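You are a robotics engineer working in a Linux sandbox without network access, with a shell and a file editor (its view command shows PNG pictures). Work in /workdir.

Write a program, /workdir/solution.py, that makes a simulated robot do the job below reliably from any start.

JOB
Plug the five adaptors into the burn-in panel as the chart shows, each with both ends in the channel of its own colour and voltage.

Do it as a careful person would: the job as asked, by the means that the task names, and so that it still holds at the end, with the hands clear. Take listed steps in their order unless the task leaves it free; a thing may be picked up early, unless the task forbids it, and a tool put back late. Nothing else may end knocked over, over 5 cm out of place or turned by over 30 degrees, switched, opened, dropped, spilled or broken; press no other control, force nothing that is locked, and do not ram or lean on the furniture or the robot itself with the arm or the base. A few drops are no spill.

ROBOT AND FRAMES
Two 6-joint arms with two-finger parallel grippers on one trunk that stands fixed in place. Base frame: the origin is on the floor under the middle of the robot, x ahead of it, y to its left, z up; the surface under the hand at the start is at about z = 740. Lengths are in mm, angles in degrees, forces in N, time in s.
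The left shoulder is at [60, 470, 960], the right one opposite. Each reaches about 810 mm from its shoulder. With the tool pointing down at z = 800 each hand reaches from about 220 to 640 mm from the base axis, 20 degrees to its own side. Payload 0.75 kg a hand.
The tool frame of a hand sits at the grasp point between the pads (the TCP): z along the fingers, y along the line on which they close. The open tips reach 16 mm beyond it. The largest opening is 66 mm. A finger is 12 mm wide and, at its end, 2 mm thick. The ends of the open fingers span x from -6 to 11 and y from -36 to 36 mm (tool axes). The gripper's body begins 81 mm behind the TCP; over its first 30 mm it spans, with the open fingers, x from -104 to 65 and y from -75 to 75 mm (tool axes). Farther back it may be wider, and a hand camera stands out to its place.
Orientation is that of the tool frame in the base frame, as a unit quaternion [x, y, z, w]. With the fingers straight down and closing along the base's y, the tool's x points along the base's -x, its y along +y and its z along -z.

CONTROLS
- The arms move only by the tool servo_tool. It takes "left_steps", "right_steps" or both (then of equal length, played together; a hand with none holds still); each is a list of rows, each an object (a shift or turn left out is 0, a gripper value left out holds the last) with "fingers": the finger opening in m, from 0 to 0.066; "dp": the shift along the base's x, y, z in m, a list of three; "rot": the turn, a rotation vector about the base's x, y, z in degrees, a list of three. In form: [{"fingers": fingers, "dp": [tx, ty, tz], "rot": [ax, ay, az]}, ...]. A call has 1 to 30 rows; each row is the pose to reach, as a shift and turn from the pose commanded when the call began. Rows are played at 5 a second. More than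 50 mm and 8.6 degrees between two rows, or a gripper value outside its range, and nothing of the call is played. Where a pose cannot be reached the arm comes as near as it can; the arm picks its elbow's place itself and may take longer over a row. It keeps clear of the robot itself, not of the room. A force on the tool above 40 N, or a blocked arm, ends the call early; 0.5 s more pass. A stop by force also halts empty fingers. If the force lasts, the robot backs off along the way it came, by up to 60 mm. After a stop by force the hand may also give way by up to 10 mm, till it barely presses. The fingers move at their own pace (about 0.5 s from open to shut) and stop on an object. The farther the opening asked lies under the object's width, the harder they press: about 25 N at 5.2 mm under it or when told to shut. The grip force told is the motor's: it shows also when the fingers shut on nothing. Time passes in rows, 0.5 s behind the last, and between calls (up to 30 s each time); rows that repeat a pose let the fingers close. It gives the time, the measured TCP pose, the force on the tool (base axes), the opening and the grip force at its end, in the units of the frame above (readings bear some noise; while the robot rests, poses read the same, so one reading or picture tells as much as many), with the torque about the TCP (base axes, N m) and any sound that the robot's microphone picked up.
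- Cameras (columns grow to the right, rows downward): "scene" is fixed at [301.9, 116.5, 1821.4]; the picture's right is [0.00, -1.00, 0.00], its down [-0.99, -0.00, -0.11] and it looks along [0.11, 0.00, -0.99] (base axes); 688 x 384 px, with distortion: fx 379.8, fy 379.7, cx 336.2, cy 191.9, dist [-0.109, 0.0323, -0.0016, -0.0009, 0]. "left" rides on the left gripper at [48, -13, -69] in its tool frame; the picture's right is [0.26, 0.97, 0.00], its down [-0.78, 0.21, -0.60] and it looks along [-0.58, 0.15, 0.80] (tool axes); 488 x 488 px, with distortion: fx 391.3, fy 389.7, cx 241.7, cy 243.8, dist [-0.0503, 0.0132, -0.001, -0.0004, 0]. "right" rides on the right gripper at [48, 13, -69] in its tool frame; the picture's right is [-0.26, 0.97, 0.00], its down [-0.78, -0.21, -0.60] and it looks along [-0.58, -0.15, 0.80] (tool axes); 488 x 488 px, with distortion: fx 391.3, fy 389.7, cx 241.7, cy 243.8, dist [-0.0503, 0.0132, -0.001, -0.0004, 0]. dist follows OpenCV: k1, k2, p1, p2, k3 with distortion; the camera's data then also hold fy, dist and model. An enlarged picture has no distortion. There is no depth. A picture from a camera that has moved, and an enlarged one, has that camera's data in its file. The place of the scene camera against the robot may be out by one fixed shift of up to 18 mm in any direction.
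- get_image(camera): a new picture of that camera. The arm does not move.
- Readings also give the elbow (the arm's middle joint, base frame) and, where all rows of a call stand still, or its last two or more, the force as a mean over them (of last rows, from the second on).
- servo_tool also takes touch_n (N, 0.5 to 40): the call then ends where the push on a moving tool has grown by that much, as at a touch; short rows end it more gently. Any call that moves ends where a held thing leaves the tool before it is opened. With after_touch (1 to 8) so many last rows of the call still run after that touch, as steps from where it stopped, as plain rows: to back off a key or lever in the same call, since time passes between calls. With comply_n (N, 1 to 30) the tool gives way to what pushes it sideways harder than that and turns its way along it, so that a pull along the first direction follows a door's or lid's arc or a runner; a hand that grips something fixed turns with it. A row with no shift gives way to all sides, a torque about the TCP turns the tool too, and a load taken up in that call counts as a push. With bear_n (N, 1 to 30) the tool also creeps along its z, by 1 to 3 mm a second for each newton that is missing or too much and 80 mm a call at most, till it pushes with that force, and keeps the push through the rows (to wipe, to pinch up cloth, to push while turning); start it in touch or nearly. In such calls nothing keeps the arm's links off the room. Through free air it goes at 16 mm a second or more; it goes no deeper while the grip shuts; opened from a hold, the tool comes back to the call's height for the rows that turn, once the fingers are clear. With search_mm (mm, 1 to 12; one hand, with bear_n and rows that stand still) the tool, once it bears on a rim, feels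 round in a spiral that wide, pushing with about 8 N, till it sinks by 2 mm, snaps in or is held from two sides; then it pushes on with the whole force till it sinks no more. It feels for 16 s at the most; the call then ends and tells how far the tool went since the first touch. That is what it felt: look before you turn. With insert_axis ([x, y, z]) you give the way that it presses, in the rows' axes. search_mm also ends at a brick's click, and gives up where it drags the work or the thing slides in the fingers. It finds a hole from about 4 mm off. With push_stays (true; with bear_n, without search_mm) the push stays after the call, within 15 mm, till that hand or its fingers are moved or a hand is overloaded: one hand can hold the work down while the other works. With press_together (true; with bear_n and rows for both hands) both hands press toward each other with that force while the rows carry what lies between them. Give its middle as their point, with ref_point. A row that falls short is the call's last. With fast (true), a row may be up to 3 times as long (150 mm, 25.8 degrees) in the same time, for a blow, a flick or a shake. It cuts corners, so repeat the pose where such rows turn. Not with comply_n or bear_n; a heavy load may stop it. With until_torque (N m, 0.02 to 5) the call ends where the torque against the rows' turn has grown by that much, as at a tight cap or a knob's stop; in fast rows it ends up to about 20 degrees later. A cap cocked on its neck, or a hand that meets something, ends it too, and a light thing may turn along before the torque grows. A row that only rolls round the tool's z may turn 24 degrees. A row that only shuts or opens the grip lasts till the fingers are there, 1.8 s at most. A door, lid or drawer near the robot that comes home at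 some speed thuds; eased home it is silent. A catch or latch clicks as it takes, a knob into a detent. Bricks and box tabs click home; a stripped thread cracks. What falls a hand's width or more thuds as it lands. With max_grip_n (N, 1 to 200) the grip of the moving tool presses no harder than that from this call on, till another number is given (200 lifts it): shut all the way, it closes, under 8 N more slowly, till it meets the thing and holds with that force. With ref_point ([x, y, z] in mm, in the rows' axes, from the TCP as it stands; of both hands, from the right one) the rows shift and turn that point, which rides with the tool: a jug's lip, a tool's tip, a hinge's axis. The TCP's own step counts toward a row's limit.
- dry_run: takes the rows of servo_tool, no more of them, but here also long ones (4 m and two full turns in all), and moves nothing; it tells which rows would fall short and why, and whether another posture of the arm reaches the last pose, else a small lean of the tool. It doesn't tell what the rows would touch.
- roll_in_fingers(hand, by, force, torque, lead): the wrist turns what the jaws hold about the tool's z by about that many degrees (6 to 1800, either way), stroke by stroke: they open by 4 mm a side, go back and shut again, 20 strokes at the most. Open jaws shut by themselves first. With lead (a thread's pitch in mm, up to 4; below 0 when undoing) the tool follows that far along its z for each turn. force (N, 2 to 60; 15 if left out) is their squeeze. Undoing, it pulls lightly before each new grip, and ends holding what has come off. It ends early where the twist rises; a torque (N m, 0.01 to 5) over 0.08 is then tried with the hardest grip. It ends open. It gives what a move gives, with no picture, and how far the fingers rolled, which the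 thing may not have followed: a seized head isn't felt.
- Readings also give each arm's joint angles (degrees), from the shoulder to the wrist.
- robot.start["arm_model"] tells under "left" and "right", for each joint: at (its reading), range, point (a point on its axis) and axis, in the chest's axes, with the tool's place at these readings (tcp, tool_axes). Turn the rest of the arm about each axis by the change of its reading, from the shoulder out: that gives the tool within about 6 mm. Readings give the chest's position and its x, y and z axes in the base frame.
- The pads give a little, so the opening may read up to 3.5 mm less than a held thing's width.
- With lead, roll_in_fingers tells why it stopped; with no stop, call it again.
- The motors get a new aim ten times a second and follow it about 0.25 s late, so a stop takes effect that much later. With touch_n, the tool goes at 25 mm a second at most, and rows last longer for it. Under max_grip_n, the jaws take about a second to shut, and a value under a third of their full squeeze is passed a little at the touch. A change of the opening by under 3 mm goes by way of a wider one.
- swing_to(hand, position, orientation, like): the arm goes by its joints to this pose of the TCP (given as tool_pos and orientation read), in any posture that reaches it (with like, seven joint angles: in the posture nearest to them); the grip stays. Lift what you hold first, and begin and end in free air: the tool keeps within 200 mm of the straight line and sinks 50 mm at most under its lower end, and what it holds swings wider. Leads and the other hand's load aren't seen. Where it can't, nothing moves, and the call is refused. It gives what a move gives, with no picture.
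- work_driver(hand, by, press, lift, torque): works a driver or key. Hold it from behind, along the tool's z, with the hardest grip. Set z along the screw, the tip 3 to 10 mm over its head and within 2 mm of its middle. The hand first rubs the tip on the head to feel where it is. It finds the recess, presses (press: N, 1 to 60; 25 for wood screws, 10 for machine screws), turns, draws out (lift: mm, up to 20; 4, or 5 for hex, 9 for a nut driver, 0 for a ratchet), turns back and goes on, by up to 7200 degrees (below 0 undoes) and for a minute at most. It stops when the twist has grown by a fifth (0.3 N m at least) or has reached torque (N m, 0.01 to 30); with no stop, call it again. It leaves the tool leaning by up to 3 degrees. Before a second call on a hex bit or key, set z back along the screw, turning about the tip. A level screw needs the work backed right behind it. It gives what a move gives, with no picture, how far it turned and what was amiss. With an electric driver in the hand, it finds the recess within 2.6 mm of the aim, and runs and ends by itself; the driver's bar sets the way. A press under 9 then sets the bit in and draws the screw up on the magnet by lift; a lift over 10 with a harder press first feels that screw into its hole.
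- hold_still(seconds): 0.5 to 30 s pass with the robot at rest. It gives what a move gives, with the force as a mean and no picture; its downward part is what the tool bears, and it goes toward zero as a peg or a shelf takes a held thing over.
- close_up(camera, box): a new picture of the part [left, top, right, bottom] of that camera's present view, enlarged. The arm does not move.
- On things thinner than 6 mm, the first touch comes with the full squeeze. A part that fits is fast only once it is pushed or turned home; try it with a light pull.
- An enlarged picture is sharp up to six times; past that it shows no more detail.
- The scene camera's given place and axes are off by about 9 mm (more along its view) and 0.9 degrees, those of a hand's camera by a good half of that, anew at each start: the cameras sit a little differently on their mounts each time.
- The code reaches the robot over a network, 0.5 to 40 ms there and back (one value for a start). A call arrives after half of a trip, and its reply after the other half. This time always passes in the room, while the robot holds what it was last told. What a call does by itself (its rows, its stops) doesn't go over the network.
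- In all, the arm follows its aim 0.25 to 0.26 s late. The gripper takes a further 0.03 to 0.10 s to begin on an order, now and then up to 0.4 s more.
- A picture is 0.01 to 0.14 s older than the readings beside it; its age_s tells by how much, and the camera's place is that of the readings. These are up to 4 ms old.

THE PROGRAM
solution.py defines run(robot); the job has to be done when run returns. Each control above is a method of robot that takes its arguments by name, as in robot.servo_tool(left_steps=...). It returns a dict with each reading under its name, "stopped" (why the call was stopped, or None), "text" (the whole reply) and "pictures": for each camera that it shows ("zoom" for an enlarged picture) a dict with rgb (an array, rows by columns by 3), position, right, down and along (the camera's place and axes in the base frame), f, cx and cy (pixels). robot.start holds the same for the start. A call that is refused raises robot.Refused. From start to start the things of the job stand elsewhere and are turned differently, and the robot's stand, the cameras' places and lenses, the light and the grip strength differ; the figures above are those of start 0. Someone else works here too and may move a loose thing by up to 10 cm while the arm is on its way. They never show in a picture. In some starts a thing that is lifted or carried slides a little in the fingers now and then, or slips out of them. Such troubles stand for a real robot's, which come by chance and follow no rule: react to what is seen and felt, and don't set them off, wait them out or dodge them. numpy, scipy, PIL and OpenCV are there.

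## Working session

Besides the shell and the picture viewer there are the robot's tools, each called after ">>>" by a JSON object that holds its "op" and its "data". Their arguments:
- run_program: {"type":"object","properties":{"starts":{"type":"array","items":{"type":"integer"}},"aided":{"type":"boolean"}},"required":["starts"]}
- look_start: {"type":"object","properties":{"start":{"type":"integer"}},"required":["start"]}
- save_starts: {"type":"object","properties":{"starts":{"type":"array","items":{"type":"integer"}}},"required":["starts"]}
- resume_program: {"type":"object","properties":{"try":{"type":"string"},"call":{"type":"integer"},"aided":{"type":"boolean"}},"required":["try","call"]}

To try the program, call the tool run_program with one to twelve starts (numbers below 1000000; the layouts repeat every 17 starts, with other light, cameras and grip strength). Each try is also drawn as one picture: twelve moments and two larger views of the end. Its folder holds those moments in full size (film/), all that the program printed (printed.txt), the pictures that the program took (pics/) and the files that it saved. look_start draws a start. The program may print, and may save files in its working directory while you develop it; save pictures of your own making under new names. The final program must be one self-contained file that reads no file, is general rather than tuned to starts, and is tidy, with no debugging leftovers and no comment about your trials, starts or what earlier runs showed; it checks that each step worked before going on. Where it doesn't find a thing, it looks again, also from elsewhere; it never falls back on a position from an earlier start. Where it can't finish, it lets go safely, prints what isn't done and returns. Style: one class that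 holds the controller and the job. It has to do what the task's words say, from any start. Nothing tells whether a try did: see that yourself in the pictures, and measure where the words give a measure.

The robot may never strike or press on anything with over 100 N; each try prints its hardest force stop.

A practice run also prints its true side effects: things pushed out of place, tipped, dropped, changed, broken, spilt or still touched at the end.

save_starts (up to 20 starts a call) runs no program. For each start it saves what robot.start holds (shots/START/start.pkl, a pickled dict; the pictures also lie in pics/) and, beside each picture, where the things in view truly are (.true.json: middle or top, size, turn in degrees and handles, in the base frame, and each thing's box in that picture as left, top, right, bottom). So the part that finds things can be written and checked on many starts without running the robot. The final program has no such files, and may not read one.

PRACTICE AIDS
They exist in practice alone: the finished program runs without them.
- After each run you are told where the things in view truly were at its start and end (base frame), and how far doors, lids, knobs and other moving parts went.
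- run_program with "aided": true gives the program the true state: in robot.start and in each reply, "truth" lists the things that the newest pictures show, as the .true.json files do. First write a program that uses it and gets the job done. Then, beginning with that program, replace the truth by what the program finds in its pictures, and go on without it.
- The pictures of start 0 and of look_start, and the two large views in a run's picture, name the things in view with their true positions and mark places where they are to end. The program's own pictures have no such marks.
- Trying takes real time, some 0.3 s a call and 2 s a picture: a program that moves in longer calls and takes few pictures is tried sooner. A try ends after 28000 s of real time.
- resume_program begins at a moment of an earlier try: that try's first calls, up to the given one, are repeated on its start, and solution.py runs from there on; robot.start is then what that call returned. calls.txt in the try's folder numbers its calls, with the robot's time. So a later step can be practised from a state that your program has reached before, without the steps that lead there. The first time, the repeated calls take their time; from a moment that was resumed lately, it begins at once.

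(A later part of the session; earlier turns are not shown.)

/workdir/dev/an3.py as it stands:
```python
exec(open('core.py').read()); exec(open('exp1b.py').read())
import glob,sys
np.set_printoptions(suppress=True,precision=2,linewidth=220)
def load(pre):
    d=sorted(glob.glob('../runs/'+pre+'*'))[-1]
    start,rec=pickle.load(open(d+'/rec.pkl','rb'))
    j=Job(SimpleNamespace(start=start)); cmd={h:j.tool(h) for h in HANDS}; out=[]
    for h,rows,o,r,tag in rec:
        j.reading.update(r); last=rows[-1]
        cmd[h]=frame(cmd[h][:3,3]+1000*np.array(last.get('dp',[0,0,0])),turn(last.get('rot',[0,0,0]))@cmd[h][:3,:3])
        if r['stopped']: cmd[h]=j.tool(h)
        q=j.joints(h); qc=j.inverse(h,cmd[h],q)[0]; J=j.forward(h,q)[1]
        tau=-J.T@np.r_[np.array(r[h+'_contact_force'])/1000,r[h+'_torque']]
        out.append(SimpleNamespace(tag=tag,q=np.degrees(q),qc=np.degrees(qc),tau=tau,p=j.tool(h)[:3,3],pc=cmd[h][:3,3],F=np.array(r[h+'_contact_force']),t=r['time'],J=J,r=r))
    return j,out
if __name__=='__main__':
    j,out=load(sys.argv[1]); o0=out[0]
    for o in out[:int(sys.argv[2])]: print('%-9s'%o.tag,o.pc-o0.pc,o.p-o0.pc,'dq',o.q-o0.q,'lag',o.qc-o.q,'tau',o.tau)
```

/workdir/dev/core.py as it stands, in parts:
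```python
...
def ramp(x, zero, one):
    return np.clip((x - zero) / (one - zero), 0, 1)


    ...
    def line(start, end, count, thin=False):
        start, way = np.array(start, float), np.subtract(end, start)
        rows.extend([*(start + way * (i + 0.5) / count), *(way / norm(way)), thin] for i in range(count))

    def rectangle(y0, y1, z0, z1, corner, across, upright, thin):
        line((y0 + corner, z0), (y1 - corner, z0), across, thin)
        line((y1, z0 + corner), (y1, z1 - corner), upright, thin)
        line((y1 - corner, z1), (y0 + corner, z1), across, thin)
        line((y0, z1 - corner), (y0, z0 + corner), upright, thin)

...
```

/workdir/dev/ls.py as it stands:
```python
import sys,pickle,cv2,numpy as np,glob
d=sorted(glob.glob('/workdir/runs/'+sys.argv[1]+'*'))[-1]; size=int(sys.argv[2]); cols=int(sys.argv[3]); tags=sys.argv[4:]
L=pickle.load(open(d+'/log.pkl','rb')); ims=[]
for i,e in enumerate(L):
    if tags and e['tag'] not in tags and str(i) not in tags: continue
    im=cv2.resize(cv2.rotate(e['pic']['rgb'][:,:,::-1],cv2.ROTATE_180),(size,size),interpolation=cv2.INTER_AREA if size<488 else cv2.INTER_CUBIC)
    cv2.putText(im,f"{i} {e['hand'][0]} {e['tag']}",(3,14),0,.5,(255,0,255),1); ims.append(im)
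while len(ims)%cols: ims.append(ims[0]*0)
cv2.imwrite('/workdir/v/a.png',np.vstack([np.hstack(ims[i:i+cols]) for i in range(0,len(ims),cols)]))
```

>>> {"op": "run_program", "data": {"starts": [5]}}

```text
start 5: the program ran to its end; ended at 365 s after 479 calls; force stops 0; side effects: none; picture: runs/011_start5/film.png
truly, at the start (base frame, mm): adaptor lead middle [327.0, 214.0, 743.0]; mains adaptor middle [454.0, 261.0, 752.0], turned -82.0 degrees; barrel plug middle [465.0, 210.0, 746.0], turned -82.0 degrees; adaptor lead middle [348.0, 389.0, 743.0]; mains adaptor middle [469.0, 447.0, 752.0], turned -76.0 degrees; barrel plug middle [485.0, 397.0, 746.0], turned -76.0 degrees; adaptor lead middle [342.0, 30.0, 743.0]; mains adaptor middle [473.0, 62.0, 752.0], turned -88.0 degrees; barrel plug middle [479.0, 11.0, 746.0], turned -88.0 degrees; adaptor lead middle [353.0, -69.0, 743.0]; mains adaptor middle [486.0, -52.0, 752.0], turned -94.0 degrees; barrel plug middle [486.0, -104.0, 746.0], turned -94.0 degrees; adaptor lead middle [300.0, 133.0, 743.0]; mains adaptor middle [431.0, 164.0, 752.0], turned -88.0 degrees; barrel plug middle [436.0, 112.0, 746.0], turned -88.0 degrees
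truly, at the end (base frame, mm): adaptor lead middle [327.0, 214.0, 743.0]; mains adaptor middle [454.0, 261.0, 752.0], turned -82.0 degrees; barrel plug middle [465.0, 210.0, 746.0], turned -82.0 degrees; adaptor lead middle [348.0, 389.0, 743.0]; mains adaptor middle [469.0, 447.0, 752.0], turned -76.0 degrees; barrel plug middle [485.0, 397.0, 746.0], turned -76.0 degrees; adaptor lead middle [399.0, 134.0, 767.0]; mains adaptor middle [527.0, 160.0, 795.0], turned -90.0 degrees; barrel plug middle [531.0, 100.0, 795.0], turned -90.0 degrees; adaptor lead middle [353.0, -69.0, 743.0]; mains adaptor middle [486.0, -52.0, 752.0], turned -94.0 degrees; barrel plug middle [486.0, -104.0, 746.0], turned -94.0 degrees; adaptor lead middle [300.0, 133.0, 743.0]; mains adaptor middle [431.0, 164.0, 752.0], turned -88.0 degrees; bus bar middle [358.0, -375.0, 755.0], turned -90.0 degrees; earth bar middle [390.0, -375.0, 753.0], turned -90.0 degrees
ke [0.4 0.8] [-5.5 -0.7  1.7] [-0.1  5.6 -0.8] [-0.3  2.   0.8] [ 0.5 -1.1  1.2] [2.  0.4 1.6] [3.7 0.5 1.3] [-8.2, 6.2, 2.3]
poke [0.3 1.3] [-6.8  0.8 -0.9] [-4.   0.   1.8] [-1.5  0.6  1.4] [-0.3  0.   1.1] [2.5 0.5 1.7] [3.4 0.4 1.5] [-4.1, 4.5, 2.0]
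poke [-1.4  0.1] [-4.9 -2.  -0.6] [-2.7 -1.2  1.9] [-2.3 -2.2  0.9] [-0.5 -2.3  0.8] [2.4 0.4 0.7] [3.1 0.4 0.7] [-6.1, 6.0, 1.8]
poke [-0.1 -1.3] [-5.1 -0.9 -0.9] [-1.8  2.1 -0.8] [-0.1  1.   0.2] [ 0.2 -0.  -0.9] [ 2.   0.4 -0.4] [ 3.7  0.3 -0.2] [-8.3, 6.7, 2.1]
poke [0.4 1.1] [-3.9  1.2  1.2] [-2.9 -1.2  2.5] [-1.2  0.6  1. ] [0.7 0.9 0.7] [1.7 0.6 0.4] [3.5 0.1 0.4] [-7.5, 6.1, 0.6]
poke [ 0.3 -0.7] [-5.  -0.5 -0.4] [-4.5 -0.2  0.1] [-1.8 -0.2 -0. ] [-0.3  0.7 -0.6] [2.8 0.4 0.3] [3.8 0.2 0.1] [-6.4, 4.7, 1.1]
poke [1. 0.] [-5.   1.1  0.5] [-1.6  1.8 -0.3] [-1.5  1.7 -0.5] [-0.8  0.   0.1] [1.  1.2 0.4] [2.6 0.7 0.3] [-7.4, 4.5, 0.5]
poke [0.  0.8] [-5.6 -0.   0.7] [-2.7  0.1  0.3] [-1.4 -0.2  0.4] [-0.5 -1.   1. ] [1.5 1.  1. ] [1.5 0.9 0.9] [-7.6, 5.0, -1.5]
poke [-0.4  0.4] [-5.2 -0.3 -0.5] [-4.1 -3.8  3.9] [ 0.  -2.8  5.2] [-1.5  1.   0.1] [1.4 0.8 0.9] [2.8 0.8 0.8] [-5.0, 3.2, 0.4]
band [0.3 0.7 0.4 0.1 0.1 0.2]
  look right sidein 305 0.68 [-111.4 -194.3   92.3] d [ 0.2 -0.  -0.1] [ 0.   0.1 -0. ] w 66.1 [0.0, 0.0, -0.5]
push 3 [3.5 0.8 0.9] [-0.2  0.2  0.2] [-7.3, 5.2, 2.3] None
push 6 [5.1 0.8 0.8] [-0.1  0.1 -0.1] [-8.8, 4.6, 0.6] None
push 9 [7.1 0.7 0.6] [0.2 0.3 0.2] [-12.2, 6.4, 0.1] None
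push 12 [10.7  1.   0.7] [-0.  -0.1 -0. ] [-10.8, 4.7, -1.2] None
push 15 [11.3  0.9  0.5] [0.2 0.1 0.1] [-16.0, 6.2, 0.1] None
push 18 [11.5  0.9  0.4] [ 0.1  0.2 -0.1] [-24.4, 12.3, 1.4] None
push 21 [11.5  0.9  0.4] [0.1 0.3 0.1] [-24.9, 10.0, 1.2] None
push 24 [11.6  1.   0.3] [0.2 0.3 0.2] [-28.7, 13.7, 1.8] None
push 28 [11.7  1.   0.3] [0.2 0.2 0.2] [-21.2, 4.0, -3.7] None
  look right sidein 300 0.67 [-111.7 -194.2   92.5] d [-0.3  0.2  0.3] [-0. -0.  0.] w 66.1 [1.1, 0.5, 0.4]
rest [11.3  0.5  0.3] [1.9, -2.4, -0.9]
  look left in 39 0.61 [-12.7 -29.8  52.8] d [-0.3 -0.2  0.2] [-0.3  0.1 -0.4] w 11.2 [1.9, -2.4, -0.9]
  look right sidein 302 0.67 [-111.4 -194.4   92.3] d [ 0.3 -0.2 -0.2] [0. 0. 0.] w 66.1 [-0.1, 0.2, -0.5]
  look left after 105 0.75 [-37.8 -30.9 101. ] d [ 0.3 -0.6 -0.1] [ 0.1  0.8 -0. ] w 28.1 [4.9, -5.4, -1.9]
  look right sideafter 362 0.8 [-111.4 -194.4   92.3] d [0.  0.  0.1] [-0.  0. -0.] w 66.1 [0.3, 0.0, -0.1]
```

```bash
cd /workdir; grep -v '^$' runs/011*/printed.txt | cut -c1-200 | sed 's/  */ /g'
```

```text
cal left 232 1.0 [-3.3 -0.2 1.7 -0.1 -0.2 -0. ] 0.9067796610169492 [-541.6 -126.3 -741. ]
cal right 256 1.0 [-0.2 3.5 -3.9 0.2 0.5 0.4] 1.0 [-540.2 -131.7 -738.1]
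TRIAL left black mains (0, 0) True
 look left 184 1.0 [-111.3 -61.1 89.8] d [1. 1.6 0.2] [0.6 0.1 1.2] w 66.0 [-4.7, 5.9, 0.5]
 find black mains [ 1.6 0.8 0.8 -74.7 -67.5 2.5]
 settle left 1 [0.8 0.7 0.6] [ 0.1 0.1 -0.4] None
 look left above 79 1.0 [-73.1 -64. 42.2] d [ 1.8 2.8 -1.5] [0.7 0.2 1. ] w 50.3 [0.0, -0.8, 1.8]
 find black mains [ 1.6 0.7 0.8 -74.7 -67.7 2.2]
 settle left 1 [-0.1 0.2 0.9] [0.1 0.1 0.1] None
 settle left 1 [-0.6 0.3 -0.5] [ 0.2 0.1 -0. ] None
 look left around 67 0.96 [-77.1 -65.1 7.5] d [-0.9 2.3 0. ] [-0.2 0. -1.3] w 50.3 [0.2, -0.5, 2.1]
 grip 30.9 32.5 [-22.9 2.2 -5.8]
 look left gripped 38 0.97 [-76.8 -64.9 6.7] d [-0.2 0.6 0.5] [-0.1 0.2 -0.4] w 30.9 [1.4, -2.0, 3.2]
 look left carried 52 1.0 [-77.2 25.8 68.4] d [ 1.1 -2. -0.7] [ 0. -0.6 1.7] w 30.9 [4.4, -4.0, -2.8]
 settle left 2 [ 0. -0.3 -0.3] [-0.1 0.1 -0.4] None
 look left before 49 1.0 [-47.2 29.3 47.6] d [-0.4 -0.4 -0.1] [-0.5 0.1 -0.4] w 30.9 [-4.9, 3.4, 0.8]
 settle left 5 [ 0.5 0.4 -0.5] [ 0.3 -0.2 -0.3] None
 look left before 43 1.0 [-41.3 30.5 47.2] d [ 0. 0.1 -0.3] [0.2 0.2 0. ] w 30.9 [0.8, 0.2, -3.6]
 look right side 248 0.58 [-111.4 -144.5 110.8] d [0. 0. 0.] [ 0. -0. -0.] w 66.1 [-0.6, 0.6, 0.7]
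poke [0. 1.4] [-4.8 -0.3 2.8] [-4. -1.9 3.2] [-0.7 -0.4 1.9] [-0.6 1.2 1.1] [1.6 1.1 2.5] [1.7 0.7 2.3] [-8.8, 5.6, 2.1]
poke [-1.1 1.3] [-4.6 -1.9 2.2] [-3.9 -1.4 2.2] [-1.7 -0.7 1.9] [-0.1 -2.2 1. ] [2.4 0.5 0.9] [ 4. -0.2 0.7] [-5.7, 5.8, 0.1]
poke [-0.6 -0.2] [-5.9 0.4 -1.3] [-3.3 -0.2 2. ] [ -4. 2.5 -13. ] [-0.7 -0. -5.3] [ 1.7 0.6 -3.4] [ 1.8 0.1 -2.6] [-6.2, 2.8, -3.9]
poke [ 1. -0.3] [-6.1 0.5 0.2] [-2.7 0.3 2.9] [-0.9 1. 0.1] [0.4 1.2 0.4] [2.2 1.1 0.4] [4.9 0.4 0.7] [-5.3, 4.0, 0.9]
poke [ 0.1 -1.4] [-4.8 1.6 -1.7] [-3.1 1. -0.1] [-1.8 -1.7 -1. ] [ 1. -1.2 -1.2] [ 1.7 -0.1 -1.2] [ 2.5 -0.5 -0.8] [-8.8, 4.1, 1.8]
poke [0.8 0.1] [-6.4 1.4 -0.6] [-1.7 -0.5 1.6] [-1.4 0.6 -0. ] [ 0. -0.7 0.7] [2.1 1.2 1.1] [4.4 0.7 0.4] [-2.7, 1.7, 1.2]
poke [-0.5 0.9] [-6.8 1. 1. ] [-3. -3.2 3.2] [-1.1 -1.3 0.8] [ 0. -0.4 0.8] [ 1.5 -1.5 1.6] [ 1.6 -2. 0.8] [-8.8, 5.3, 0.9]
poke [-0.6 -0.1] [-5.1 -0.2 0.2] [-2.3 -0.9 -0.8] [-2.3 -1.7 -0.5] [-0.5 -1.3 0.6] [ 1.7 -2.2 1.1] [ 1.7 -2.7 1. ] [-7.8, 4.5, 1.6]
poke [-1.1 -0.3] [-5.6 -2.1 -1.2] [-1.8 -3.1 1.8] [-3.4 -0.1 -3.2] [ 0.8 -0.5 1.2] [ 2.7 -0.5 1.3] [4.8 0.5 0.8] [-5.0, 3.0, 1.6]
poke [-0.9 -0.7] [-5.7 0.3 -1.9] [-2.8 -1.9 -0.4] [-0.7 -0.6 0.3] [-0.6 -0.5 -1. ] [ 1.5 -1.3 -0.3] [4.9 0.3 0.5] [-4.6, 4.4, 0.8]
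poke [ 0.8 -0.7] [-5.4 0.9 -1.9] [-2.7 0.8 -1.2] [-1.2 -0.2 -0. ] [ 0.6 0.6 -0.1] [ 1.4 2.1 -0.2] [3.7 0.5 1. ] [-3.6, 0.9, 0.3]
poke [-0. 1.4] [-5.8 0.6 1.6] [-0.4 -3.3 6.6] [-0.7 -0.9 2.5] [-1.3 -0.3 -0.4] [ 2. -0.5 2. ] [ 2.4 -0.3 1.5] [-5.2, 2.6, 1.4]
poke [1.4 0.7] [-4.9 1.2 1.6] [-0.8 6.3 0.3] [-2.3 1.3 -0.5] [-0.3 1.5 0.2] [2.6 0.5 1.3] [4. 0.7 1. ] [-5.8, 3.8, 0.0]
poke [ 0.1 -0.7] [-6.3 -0.6 -1.9] [-4.4 1.1 -2.8] [-1.7 0.2 -1. ] [0.1 0.4 0. ] [3.1 0.2 0.9] [4.2 0.1 0.6] [-6.2, 4.9, 0.8]
poke [-1. 1.4] [-4.5 -2.8 3.5] [-2.6 -2.6 2.2] [-2.1 -0.5 0.2] [-0.9 -1.3 1.1] [ 1.9 -0.3 1.8] [ 3.7 -0.1 1. ] [-5.8, 3.6, -0.1]
poke [ 0. -1.2] [-5.1 0. -0.9] [-4.2 0.9 -2.9] [-1.4 -1.4 -0.9] [ 0.1 -0.2 -0.8] [ 2. 0.7 -0. ] [4. 0.8 1.1] [-5.5, 4.6, -0.1]
poke [0.4 0.8] [-5.3 -0.5 1.2] [-1.9 -0.1 1.7] [-1.7 0.8 -0. ] [1.6 4. 0.1] [ 1.6 3. -1.1] [ 1.7 1.6 -1.6] [-9.3, 6.2, 0.3]
poke [0.3 1.3] [-6.2 1. -0.1] [-2.6 -2.3 1.1] [-0.5 0.3 0.8] [-0.6 1.8 1.7] [1.5 0.8 2.7] [1.9 0.1 2.5] [-7.3, 2.4, 2.3]
poke [-1.4 0.1] [-5.4 -0.7 0.2] [-3.5 -4. 0.3] [-0.7 -1.7 2.5] [ 0.3 -0.3 1.2] [ 1.4 -2.5 1.9] [ 1.5 -2.8 1.7] [-10.1, 5.1, 2.1]
poke [-0.1 -1.3] [-6.9 -0.8 -3.3] [-2.5 -1.3 1.2] [-1.1 -1.6 1.2] [ 1.2 -1.7 -0. ] [ 1.7 -0.8 -1.2] [ 1.9 -0.7 -1.1] [-11.4, 5.2, 3.3]
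poke [0.4 1.1] [-6.3 0. 0.8] [ 0. -2.6 5.6] [-1.3 0.2 1.7] [0.9 0.2 0.8] [ 2.1 -0.5 1.2] [4.1 0.3 0.8] [-5.9, 3.2, 0.4]
poke [ 0.3 -0.7] [-5.6 0.5 -0.8] [-4.2 1.6 -1.9] [-1.9 0.2 -0.2] [ 0.5 0.3 -0.5] [3.9 0.1 0.6] [ 3.9 0.6 -0.3] [-2.8, 1.8, 2.2]
poke [1. 0.] [-5.2 1.3 0.9] [-3.9 1.2 -1.6] [-1.1 0. 1. ] [-0. 0.4 -0.1] [ 1.8 1.6 -1.1] [3.7 0.2 0.6] [-4.3, 4.6, -1.8]
poke [0. 0.8] [-4.9 -0.6 1.7] [-2.2 0.5 -0.3] [-0.5 1.8 1. ] [-0.9 0.3 0.5] [-0.2 -0.3 0.4] [ 2.9 -0.1 0.8] [-4.0, 2.5, 0.2]
poke [-0.4 0.4] [-5.2 -1.3 0.3] [-3.3 -0.1 -0.1] [-0.6 -1.1 1.6] [ 1.5 -2.8 3. ] [1.9 0.1 1.2] [3.5 0.3 0.4] [-4.4, 4.5, 1.6]
band [0.2 0.9 0.5 0.1 0.1 0.2]
 look right sidein 246 0.58 [-112.1 -146.3 104.9] d [0. 0. 0.] [ 0. 0. -0.] w 66.1 [0.1, 0.9, 0.0]
push 3 [5.1 0.4 0.4] [ 0. -0.2 -0.4] [-5.7, 3.3, 1.1] None
push 6 [7.6 0.6 0.1] [-0.1 -0. 0.1] [-10.6, 6.5, 1.1] None
push 9 [11.1 0.6 0.4] [-0.2 -0.2 -0.2] [-8.5, 4.0, 0.1] None
push 12 [13. 0.6 0.2] [-0.2 -0. -0.1] [-15.9, 8.4, 1.0] None
push 15 [15.3 0.9 0.3] [ 0. -0.1 0.1] [-18.5, 8.9, 2.2] None
push 18 [17. 1.1 0.4] [ 0.1 -0. -0.1] [-19.3, 9.0, 0.7] None
push 21 [17.7 0.9 0.3] [ 0.1 -0. -0.1] [-26.9, 11.9, 1.4] None
push 24 [18.1 0.9 0.9] [ 0.2 -0.1 0. ] [-29.0, 13.2, 0.7] None
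push 28 [18.4 0.7 1.3] [ 0.2 -0.2 -0.1] [-18.5, 3.4, -1.7] None
 look right sidein 245 0.58 [-112.1 -146.3 104.9] d [0. 0. 0.] [ 0. 0. -0.] w 66.1 [0.9, 0.1, 0.4]
rest [18.1 0.3 1.6] [0.6, -1.9, -1.2]
 look left in 45 1.0 [-20.8 30.3 49.5] d [-0.2 -0.1 0.1] [-0. -0. 0.1] w 30.9 [0.6, -1.9, -1.2]
 look right sidein 246 0.58 [-112.1 -146.3 104.9] d [0. 0. 0.] [ 0. 0. -0.] w 66.1 [-0.4, -0.1, 0.4]
 look left after 113 0.8 [-46. 29.9 99.4] d [-0.6 -0.4 -0.4] [ 0.1 -0.4 -0.1] w 47.8 [5.0, -4.7, -2.2]
 look right sideafter 341 0.8 [-112.3 -145.5 103. ] d [-0.2 0.8 -1.9] [ 0.8 0.1 -0.2] w 66.1 [-0.3, 0.9, -0.1]
TRIAL left black load (0, 0) True
 look left 138 1.0 [-100.2 -122.9 99.1] d [ 0.5 -3.7 2.2] [-0.5 0.4 -0.9] w 65.8 [-7.4, 8.0, -0.3]
 find black load [ 1.7 0.8 0.8 -64.4 -118.3 -20.9]
 settle left 1 [-1.3 1.8 -1.9] [ 0. 0.8 -0.3] None
 look left above 51 1.0 [ -64.1 -112.2 34.6] d [ 1.6 4.3 -2.3] [-0.2 -0.2 1.2] w 30.8 [6.2, -6.6, -4.2]
 find black load [ 1.6 0.9 0.8 -65.4 -117.7 -20.7]
 settle left 1 [1.1 0.6 0.6] [-0.4 -0.2 0.3] None
 settle left 1 [0.6 0.7 0.1] [0. 0.2 0.3] None
 look left around 47 0.98 [ -64.8 -117.5 4.2] d [ 0.1 -0.6 0.4] [ 0.1 -0.1 1. ] w 30.8 [-4.2, 6.1, 1.9]
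 grip 11.2 33.5 [-11.7 -1. -1.6]
 look left gripped 0 0.0 [ -64.6 -119.1 4.7] d [0. 0. 0.] [-0. -0. -0.] w 11.2 [-2.6, 3.0, 2.3]
 look left carried 66 0.94 [-63.8 -29.3 69.6] d [-1.4 1. -1. ] [ 0.5 -0.5 -0.8] w 11.2 [4.4, -4.8, -2.6]
 settle left 2 [ 0.7 0.2 -0.4] [0.2 0.1 0.3] None
 look left before 46 0.84 [-31.2 -30.5 51.8] d [-0.2 -0.7 0. ] [-0. -0. 0.1] w 11.2 [-4.3, 5.4, 1.7]
 settle left 2 [ 0.7 0.4 -0.1] [-0.1 0.1 -0.1] None
 look left before 44 0.79 [-25.9 -29.2 52.3] d [0.1 0.4 0.2] [-0.1 -0.1 -0.1] w 11.2 [-4.3, 5.5, 2.6]
 look right side 280 0.62 [-114.7 -193.8 94.2] d [0.6 0.7 0.5] [0.2 0.2 0. ] w 66.1 [-2.8, -2.2, 1.6]
poke [0. 1.4] [-5.9 -1.4 1.7] [-3.3 0.6 1.9] [ 0.5 -1.9 2.5] [-1.4 1.8 0.3] [1.4 2.5 1. ] [1.7 0.6 0.8] [-5.8, 4.3, 1.4]
poke [-1.1 1.3] [-5.2 -0.8 1.9] [-3.9 -1.7 2.3] [-1.3 -1.4 0.8] [-0.7 -1.5 1. ] [2.1 0.1 1.4] [2.8 0.3 1.3] [-5.7, 3.7, 0.4]
poke [-0.6 -0.2] [-4.4 -1.6 -0.6] [-4.7 -0.1 -2.4] [-1.2 0.1 0.3] [ 1.2 -1.3 3.7] [ 1.4 -1.7 2.9] [ 1.7 -1.7 2.9] [-8.9, 6.3, 0.9]
poke [ 1. -0.3] [-5.9 1.8 -0.9] [-4.2 -0. -0.7] [-0.8 1.4 -0.3] [ 0.7 1.2 -0.3] [1.9 0.5 0.1] [3.3 0.6 0.1] [-7.8, 6.7, 1.4]
poke [ 0.1 -1.4] [-4.2 -1.1 0. ] [-4.5 -0.9 -1.1] [ 1. -4.9 4.4] [ 1.4 0. -0.6] [ 2.2 0.3 -0.4] [ 3. 0.5 -0.2] [-7.5, 5.5, 2.5]
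poke [0.8 0.1] [-4.8 1.5 1.1] [-3.4 0.9 0.7] [-2.1 1.4 -0.7] [-0.4 -0. 0. ] [ 1.4 0.3 -0. ] [ 3.2 0.4 -0.1] [-6.7, 5.1, 0.6]
poke [-0.5 0.9] [-5.8 -0.5 2.2] [-4.1 0.3 0.4] [-0.6 -0.9 -0.3] [ 0.2 -1.5 1.8] [2.4 0.3 0.8] [3.9 0.3 0.7] [-9.3, 7.9, 2.3]
poke [-0.6 -0.1] [-5.6 0.2 -0.1] [-2.8 -0.5 -0.3] [-1.1 -0.8 0.1] [-0. -0.5 0.6] [ 2. -1.4 1.4] [3.3 0.4 0.8] [-7.8, 5.7, 1.5]
poke [-1.1 -0.3] [-4.3 -1.7 -0.3] [-3.6 -1.7 -0.5] [-1.2 -0.4 -0.6] [-0.9 -0.7 -0.8] [ 1.7 0. -0.1] [4. 0. 0.3] [-6.1, 4.7, 1.3]
poke [-0.9 -0.7] [-5.3 -1.7 -0.4] [-0.3 4.9 -0.9] [-0.4 -0.1 0. ] [-0.6 -1.5 -1. ] [ 2.6 -0. -0.1] [3.7 0.3 0.1] [-8.1, 7.0, 1.5]
poke [ 0.8 -0.7] [-5.8 0.1 -0.3] [-3. 1.2 -0.4] [-1.4 1.3 -0.6] [0.2 0.2 0.2] [1.9 0.2 0.2] [2.6 0.2 0.1] [-6.5, 4.8, 2.4]
poke [-0. 1.4] [-6.4 0.1 2.6] [-3.3 -0.3 0.2] [-0.3 -0.6 1.1] [ 0.2 -0.3 1.6] [1.9 0.5 2.5] [3.2 0.4 1.2] [-7.8, 7.0, 1.7]
poke [1.4 0.7] [-3.4 1.4 1.1] [-3.8 2. 0.3] [-2.8 1.3 0.1] [-0.2 0.8 -0.3] [0.7 2.2 0.5] [4. 0.7 1.3] [-7.3, 6.4, 2.2]
poke [ 0.1 -0.7] [-3.6 -0.7 -0.1] [-4.5 -0.3 -1.5] [-0.4 0.3 -0.4] [-0.1 0.4 -0.4] [2.5 0.4 0.9] [3.7 0.5 1. ] [-7.3, 7.3, 1.7]
poke [-1. 1.4] [-5.3 -2.5 2.5] [-1.9 -0.4 1.5] [-1.5 -0.7 1. ] [-0.9 0.1 0.6] [ 2. -0.6 2.4] [3.5 0.4 1.7] [-7.9, 6.6, 2.3]
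poke [ 0. -1.2] [-6. 0.5 -2.4] [-3.2 -0.9 -0.9] [-0.1 -0.7 -0.4] [-1.2 1.2 -0.6] [ 0.2 0.3 -0.5] [2.8 0.8 0.2] [-3.4, 2.2, 1.1]
poke [0.4 0.8] [-5.5 -0.7 1.7] [-0.1 5.6 -0.8] [-0.3 2. 0.8] [ 0.5 -1.1 1.2] [2. 0.4 1.6] [3.7 0.5 1.3] [-8.2, 6.2, 2.3]
poke [0.3 1.3] [-6.8 0.8 -0.9] [-4. 0. 1.8] [-1.5 0.6 1.4] [-0.3 0. 1.1] [2.5 0.5 1.7] [3.4 0.4 1.5] [-4.1, 4.5, 2.0]
poke [-1.4 0.1] [-4.9 -2. -0.6] [-2.7 -1.2 1.9] [-2.3 -2.2 0.9] [-0.5 -2.3 0.8] [2.4 0.4 0.7] [3.1 0.4 0.7] [-6.1, 6.0, 1.8]
poke [-0.1 -1.3] [-5.1 -0.9 -0.9] [-1.8 2.1 -0.8] [-0.1 1. 0.2] [ 0.2 -0. -0.9] [ 2. 0.4 -0.4] [ 3.7 0.3 -0.2] [-8.3, 6.7, 2.1]
poke [0.4 1.1] [-3.9 1.2 1.2] [-2.9 -1.2 2.5] [-1.2 0.6 1. ] [0.7 0.9 0.7] [1.7 0.6 0.4] [3.5 0.1 0.4] [-7.5, 6.1, 0.6]
poke [ 0.3 -0.7] [-5. -0.5 -0.4] [-4.5 -0.2 0.1] [-1.8 -0.2 -0. ] [-0.3 0.7 -0.6] [2.8 0.4 0.3] [3.8 0.2 0.1] [-6.4, 4.7, 1.1]
poke [1. 0.] [-5. 1.1 0.5] [-1.6 1.8 -0.3] [-1.5 1.7 -0.5] [-0.8 0. 0.1] [1. 1.2 0.4] [2.6 0.7 0.3] [-7.4, 4.5, 0.5]
poke [0. 0.8] [-5.6 -0. 0.7] [-2.7 0.1 0.3] [-1.4 -0.2 0.4] [-0.5 -1. 1. ] [1.5 1. 1. ] [1.5 0.9 0.9] [-7.6, 5.0, -1.5]
poke [-0.4 0.4] [-5.2 -0.3 -0.5] [-4.1 -3.8 3.9] [ 0. -2.8 5.2] [-1.5 1. 0.1] [1.4 0.8 0.9] [2.8 0.8 0.8] [-5.0, 3.2, 0.4]
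band [0.3 0.7 0.4 0.1 0.1 0.2]
 look right sidein 305 0.68 [-111.4 -194.3 92.3] d [ 0.2 -0. -0.1] [ 0. 0.1 -0. ] w 66.1 [0.0, 0.0, -0.5]
push 3 [3.5 0.8 0.9] [-0.2 0.2 0.2] [-7.3, 5.2, 2.3] None
push 6 [5.1 0.8 0.8] [-0.1 0.1 -0.1] [-8.8, 4.6, 0.6] None
push 9 [7.1 0.7 0.6] [0.2 0.3 0.2] [-12.2, 6.4, 0.1] None
push 12 [10.7 1. 0.7] [-0. -0.1 -0. ] [-10.8, 4.7, -1.2] None
push 15 [11.3 0.9 0.5] [0.2 0.1 0.1] [-16.0, 6.2, 0.1] None
push 18 [11.5 0.9 0.4] [ 0.1 0.2 -0.1] [-24.4, 12.3, 1.4] None
push 21 [11.5 0.9 0.4] [0.1 0.3 0.1] [-24.9, 10.0, 1.2] None
push 24 [11.6 1. 0.3] [0.2 0.3 0.2] [-28.7, 13.7, 1.8] None
push 28 [11.7 1. 0.3] [0.2 0.2 0.2] [-21.2, 4.0, -3.7] None
 look right sidein 300 0.67 [-111.7 -194.2 92.5] d [-0.3 0.2 0.3] [-0. -0. 0.] w 66.1 [1.1, 0.5, 0.4]
rest [11.3 0.5 0.3] [1.9, -2.4, -0.9]
 look left in 39 0.61 [-12.7 -29.8 52.8] d [-0.3 -0.2 0.2] [-0.3 0.1 -0.4] w 11.2 [1.9, -2.4, -0.9]
 look right sidein 302 0.67 [-111.4 -194.4 92.3] d [ 0.3 -0.2 -0.2] [0. 0. 0.] w 66.1 [-0.1, 0.2, -0.5]
 look left after 105 0.75 [-37.8 -30.9 101. ] d [ 0.3 -0.6 -0.1] [ 0.1 0.8 -0. ] w 28.1 [4.9, -5.4, -1.9]
 look right sideafter 362 0.8 [-111.4 -194.4 92.3] d [0. 0. 0.1] [-0. 0. -0.] w 66.1 [0.3, 0.0, -0.1]
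```

```bash
cd /workdir/dev; python - <<'E'
import pickle
L=pickle.load(open('../runs/011_start5/log.pkl','rb')); print([(i,e['tag']) for i,e in enumerate(L)])
E
python ls.py 011 400 3 10 12 16 18 23 25 27 30 32 34 36 37
```

```text
[(0, ''), (1, 'above'), (2, 'around'), (3, 'gripped'), (4, 'carried'), (5, 'before'), (6, 'before'), (7, 'side'), (8, 'sidez'), (9, 'sidein'), (10, 'sideinz'), (11, 'sidein'), (12, 'sideinz'), (13, 'in'), (14, 'sidein'), (15, 'sideinz'), (16, 'after'), (17, 'sideafter'), (18, 'sideafterz'), (19, ''), (20, 'above'), (21, 'around'), (22, 'gripped'), (23, 'carried'), (24, 'before'), (25, 'before'), (26, 'side'), (27, 'sidez'), (28, 'sidein'), (29, 'sideinz'), (30, 'sidein'), (31, 'sideinz'), (32, 'in'), (33, 'sidein'), (34, 'sideinz'), (35, 'after'), (36, 'sideafter'), (37, 'sideafterz')]
```

View /workdir/v/a.png

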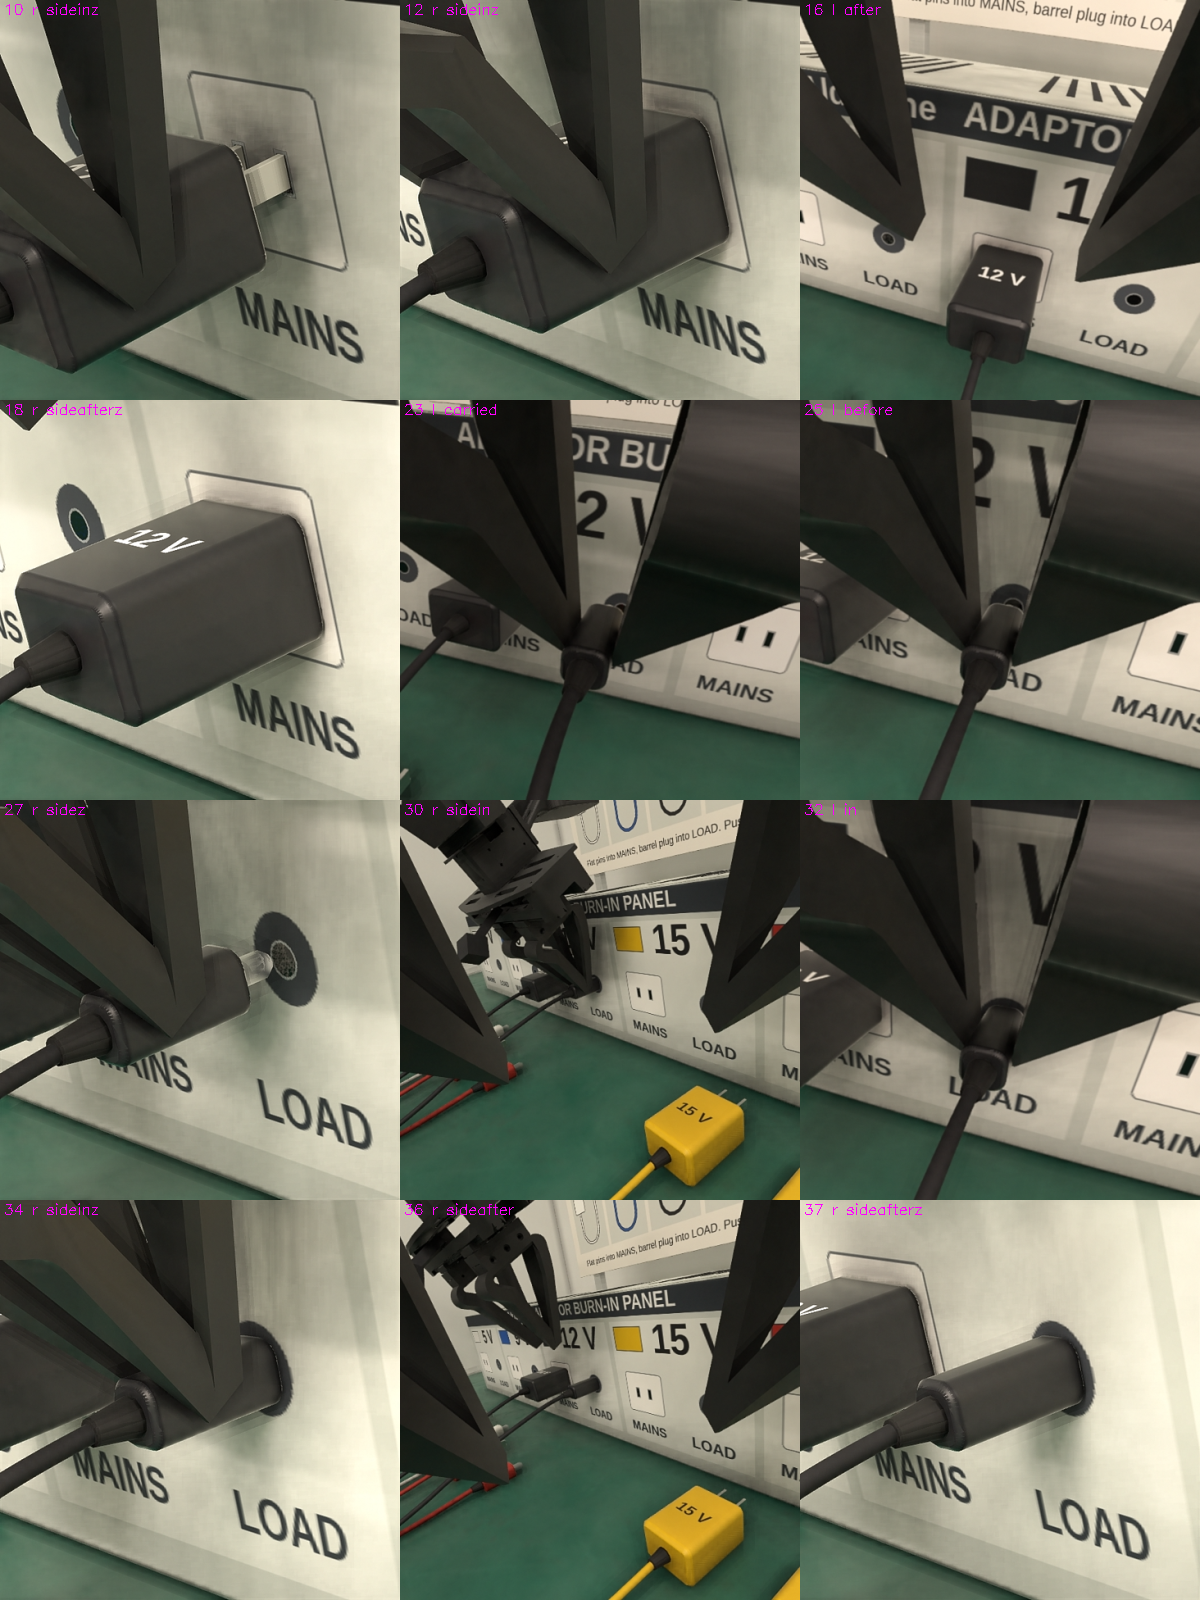

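```bash
cd /workdir/dev; cat > plot.py <<'E'
import cv2,numpy as np
def panel(series,size=(400,300),title='',lim=None,line=False):
    im=np.full((size[1],size[0],3),255,np.uint8); P=np.vstack([np.c_[x,y] for x,y,_ in series if len(x)])
    lo,hi=(P.min(0),P.max(0)) if lim is None else map(np.array,lim)
    f=lambda p:(int((p[0]-lo[0])/(hi[0]-lo[0]+1e-9)*(size[0]-20)+10),int(size[1]-10-(p[1]-lo[1])/(hi[1]-lo[1]+1e-9)*(size[1]-30)))
    cv2.line(im,f((lo[0],0)),f((hi[0],0)),(200,200,200)); cv2.line(im,f((0,lo[1])),f((0,hi[1])),(200,200,200))
    for x,y,c in series:
        for p in zip(x,y): cv2.circle(im,f(p),2,c,-1)
    cv2.putText(im,f'{title} x {lo[0]:.2f}..{hi[0]:.2f} y {lo[1]:.2f}..{hi[1]:.2f}',(3,14),0,.45,(0,0,0),1); cv2.rectangle(im,(0,0),(size[0]-1,size[1]-1),(0,0,0))
    return im
def save(ims,cols):
    while len(ims)%cols: ims.append(ims[0]*0)
    cv2.imwrite('/workdir/v/a.png',np.vstack([np.hstack(ims[i:i+cols]) for i in range(0,len(ims),cols)]))
E
python - <<'E'
from an3 import *
from plot import *
import an3
d='../runs/011_start5'
start,rec=pickle.load(open(d+'/rec.pkl','rb'))
j,out=load('011'); out=[o for o,r in zip(out,rec) if r[0]=='left']
idx=[i for i in range(1,len(out)) if out[i].tag in('hover','poke')]
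ims=[]
half=[i for i in idx if out[i].p[1]>130]
free=[i for i in half if out[i].p[0]<min(out[k].p[0] for k in half)+7]
for k in (0,1,2,4):
    ims.append(panel([([out[i].q[k]-out[i-1].q[k] for i in S],[out[i].qc[k]-out[i].q[k] for i in S],c) for S,c in ((half,(0,0,255)),(free,(0,120,0)))],title='J%d moved/lag'%k))
for k in (0,1,2,4):
    ims.append(panel([([out[i].qc[k]-out[i-1].q[k] for i in S],[out[i].q[k]-out[i-1].q[k] for i in S],c) for S,c in ((half,(0,0,255)),(free,(0,120,0)))],title='J%d ask/moved'%k))
save(ims,4)
for i,o in enumerate(out):
    if o.tag=='push': print(o.F,'lag',o.qc-o.q,'J^T',o.J[0]/1000, o.r['left_torque'])
E
```

```text
[-5.7  3.3  1.1] lag [-0.82  0.4  -2.26  0.91  0.93 -1.16] J^T [-0.32 -0.11 -0.26 -0.09 -0.07 -0.  ] [-0.02, -0.02, 0.02]
[-10.6   6.5   1.1] lag [-1.04  0.1  -2.13  0.2   0.35 -1.1 ] J^T [-0.32 -0.11 -0.26 -0.09 -0.08 -0.  ] [-0.02, -0.03, 0.05]
[-8.5  4.   0.1] lag [-1.26  0.02 -2.49  0.13  0.44 -1.01] J^T [-0.32 -0.11 -0.26 -0.09 -0.08 -0.  ] [0.1, 0.26, 0.08]
[-15.9   8.4   1. ] lag [-1.66  0.07 -2.99 -0.38  0.1  -1.03] J^T [-0.32 -0.11 -0.26 -0.09 -0.08 -0.  ] [-0.04, 0.11, 0.13]
[-18.5   8.9   2.2] lag [-2.03 -0.12 -3.13 -0.3  -0.4  -1.4 ] J^T [-0.32 -0.11 -0.26 -0.09 -0.08 -0.  ] [0.21, 0.29, 0.27]
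[-19.3   9.    0.7] lag [-2.22 -0.24 -3.29 -0.9  -0.7  -0.79] J^T [-0.32 -0.11 -0.26 -0.09 -0.08 -0.  ] [0.24, 0.45, 0.29]
[-26.9  11.9   1.4] lag [-2.05 -0.46 -3.38 -1.47 -1.04 -0.63] J^T [-0.32 -0.11 -0.26 -0.09 -0.08 -0.  ] [0.05, 0.27, 0.17]
[-29.   13.2   0.7] lag [-2.41 -1.38 -3.32 -1.44 -1.71 -0.52] J^T [-0.32 -0.11 -0.26 -0.1  -0.08 -0.  ] [-0.01, 0.31, 0.05]
[-18.5   3.4  -1.7] lag [-2.85 -2.37 -2.98 -1.5  -1.97 -0.63] J^T [-0.32 -0.11 -0.26 -0.09 -0.08 -0.  ] [0.42, 0.53, 0.26]
[ 0.6 -1.9 -1.2] lag [-0.33 -0.9  -1.34  0.67  0.66 -0.79] J^T [-0.32 -0.11 -0.26 -0.09 -0.08 -0.  ] [-0.07, 0.0, -0.14]
[-7.3  5.2  2.3] lag [-0.94  0.45 -2.52  0.67  0.99 -1.21] J^T [-0.38 -0.1  -0.22 -0.11 -0.06 -0.  ] [0.11, 0.05, 0.07]
[-8.8  4.6  0.6] lag [-1.24  0.31 -2.74  0.49  1.17 -0.9 ] J^T [-0.38 -0.1  -0.22 -0.11 -0.06 -0.  ] [0.08, 0.19, -0.01]
[-12.2   6.4   0.1] lag [-1.66 -0.09 -2.32 -0.26  0.2  -0.75] J^T [-0.38 -0.1  -0.22 -0.11 -0.06 -0.  ] [0.17, 0.21, 0.19]
[-10.8   4.7  -1.2] lag [-1.91 -0.11 -2.86  0.03  0.49 -1.11] J^T [-0.38 -0.1  -0.22 -0.11 -0.06 -0.  ] [0.15, 0.3, 0.08]
[-16.    6.2   0.1] lag [-2.48 -0.07 -3.3  -0.19  0.15 -1.18] J^T [-0.38 -0.1  -0.22 -0.11 -0.07 -0.  ] [0.27, 0.23, 0.17]
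[-24.4  12.3   1.4] lag [-2.77 -0.15 -3.53 -0.77 -0.13 -0.85] J^T [-0.38 -0.1  -0.22 -0.11 -0.07 -0.  ] [0.08, 0.11, -0.01]
[-24.9  10.    1.2] lag [-3.14 -0.28 -3.65 -1.38 -0.38 -0.9 ] J^T [-0.38 -0.1  -0.22 -0.11 -0.07 -0.  ] [0.03, 0.36, 0.13]
[-28.7  13.7   1.8] lag [-3.52 -0.46 -3.72 -1.7  -0.91 -0.82] J^T [-0.38 -0.1  -0.22 -0.11 -0.07 -0.  ] [-0.01, 0.31, 0.08]
[-21.2   4.   -3.7] lag [-4.06 -1.91 -3.47 -1.84 -1.05 -1.12] J^T [-0.38 -0.1  -0.22 -0.11 -0.07 -0.  ] [0.22, 0.51, 0.26]
[ 1.9 -2.4 -0.9] lag [-0.33 -0.82 -1.5   0.83  0.93 -0.81] J^T [-0.38 -0.1  -0.22 -0.11 -0.07 -0.  ] [0.07, -0.02, -0.08]
```

View /workdir/v/a.png

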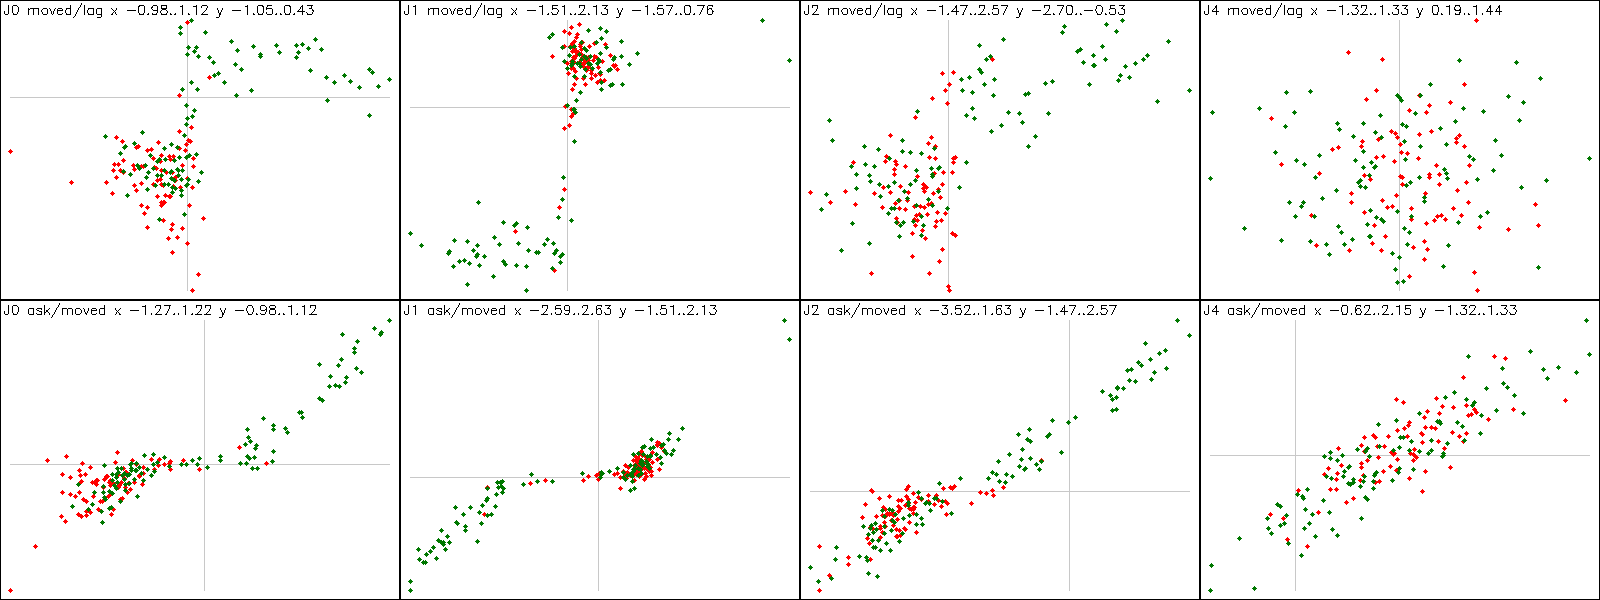

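```bash
cd /workdir/dev; cat > an4.py <<'E'
from an3 import *
from scipy.optimize import minimize
def data(pre):
    d=sorted(glob.glob('../runs/'+pre+'*'))[-1]
    start,rec=pickle.load(open(d+'/rec.pkl','rb')); j,out=load(pre); out=[o for o,r in zip(out,rec) if r[0]=='left']
    ok=[]
    for i,o in enumerate(out):
        prev=out[i-1]
        if pre=='011':
            same=[k.p[0] for k in out if k.tag in('hover','poke') and (k.p[1]>130)==(o.p[1]>130)]
            free=o.tag=='' or (o.tag in('hover','poke') and o.p[0]<min(same)+7.5)
        else: free=True
        ok.append(free)
    return out,ok
D=[data('010'),data('011')]
def sim(b,g,lo,hi,mx,D):
    E=[]
    for out,ok in D:
        s=np.zeros(6)
        for a,o,f in zip(out,out[1:],ok[1:]):
            ask=s+o.qc-a.qc; pred=ask-np.clip(ask,-b,b); m=o.q-a.q; lag=ask-m
            if f:
                if np.abs(o.p-a.p).max()<12 and np.abs(pred).max()>.05: E.append(np.r_[o.J[:3]@np.radians(m-pred),m-pred])
                w=ramp(abs(m),lo,hi)*(g+(1-g)*ramp(norm(o.p-a.p),10,60))
                s=lag+w*(np.sign(m)*b-lag); s=np.clip(s,-b-mx,b+mx)
            else: s=lag
    return np.array(E)
for name,DD in (('010',D[:1]),('011',D[1:]),('both',D)):
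    f=lambda x: np.sqrt((sim(abs(x[:6]),x[6],.05,.25,abs(x[7]),DD)[:,:3]**2).mean())
    x=minimize(f,[.25,.7,.42,.15,.15,.15,.4,.2],method='Powell',options=dict(maxiter=4,xtol=.02)).x
    E=sim(abs(x[:6]),x[6],.05,.25,abs(x[7]),DD); print(name,x,f(x),len(E),E.std(0))
for g in (.1,.25,.5,1):
  for mx in (.1,.3,.6): print(g,mx,sim(np.array([.27,.7,.42,.15,.15,.15]),g,.05,.25,mx,D)[:,:3].std(0))
E
python an4.py
```

```text
010 [-0.29  0.62  0.38 -0.02  0.1   0.    0.51  0.08] 0.4599354840768279 171 [0.46 0.48 0.44 0.06 0.06 0.09 0.27 0.13 0.31]
011 [ 0.3   0.84  0.43  0.08 -0.02  0.32  0.12  1.2 ] 0.7941379084597792 237 [0.71 0.72 0.91 0.08 0.13 0.24 0.27 0.24 0.29]
both [-0.31  0.82  0.4  -0.02 -0.03 -0.01  0.28  0.47] 0.7434718068113509 409 [0.63 0.7  0.87 0.08 0.12 0.2  0.28 0.21 0.39]
0.1 0.1 [0.73 0.75 1.42]
0.1 0.3 [0.74 0.86 1.3 ]
0.1 0.6 [0.77 0.89 1.28]
0.25 0.1 [0.71 0.72 1.42]
0.25 0.3 [0.71 0.76 1.31]
0.25 0.6 [0.72 0.75 1.32]
0.5 0.1 [0.7  0.71 1.45]
0.5 0.3 [0.72 0.75 1.42]
0.5 0.6 [0.72 0.75 1.43]
1 0.1 [0.8  0.82 1.62]
1 0.3 [0.86 0.88 1.69]
1 0.6 [0.87 0.9  1.75]
```

```bash
cd /workdir; ls runs/011_start5/film | head -20; python - <<'E'
import cv2,numpy as np,glob
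ims=[]
for s in (0,1,2,3,4,6,7,9):
    im=cv2.imread(glob.glob(f'shots/{s}/pics/*scene.png')[0])[90:300,130:560]
    ims.append(cv2.resize(im,None,fx=1.6,fy=1.6,interpolation=cv2.INTER_CUBIC))
cv2.imwrite('v/a.png',np.vstack([np.hstack(ims[i:i+2]) for i in range(0,8,2)]))
E
```

```text
00_0s.png
01_23s.png
02_44s.png
03_65s.png
04_86s.png
05_107s.png
06_126s.png
07_156s.png
08_194s.png
09_240s.png
10_296s.png
11_365s.png
```

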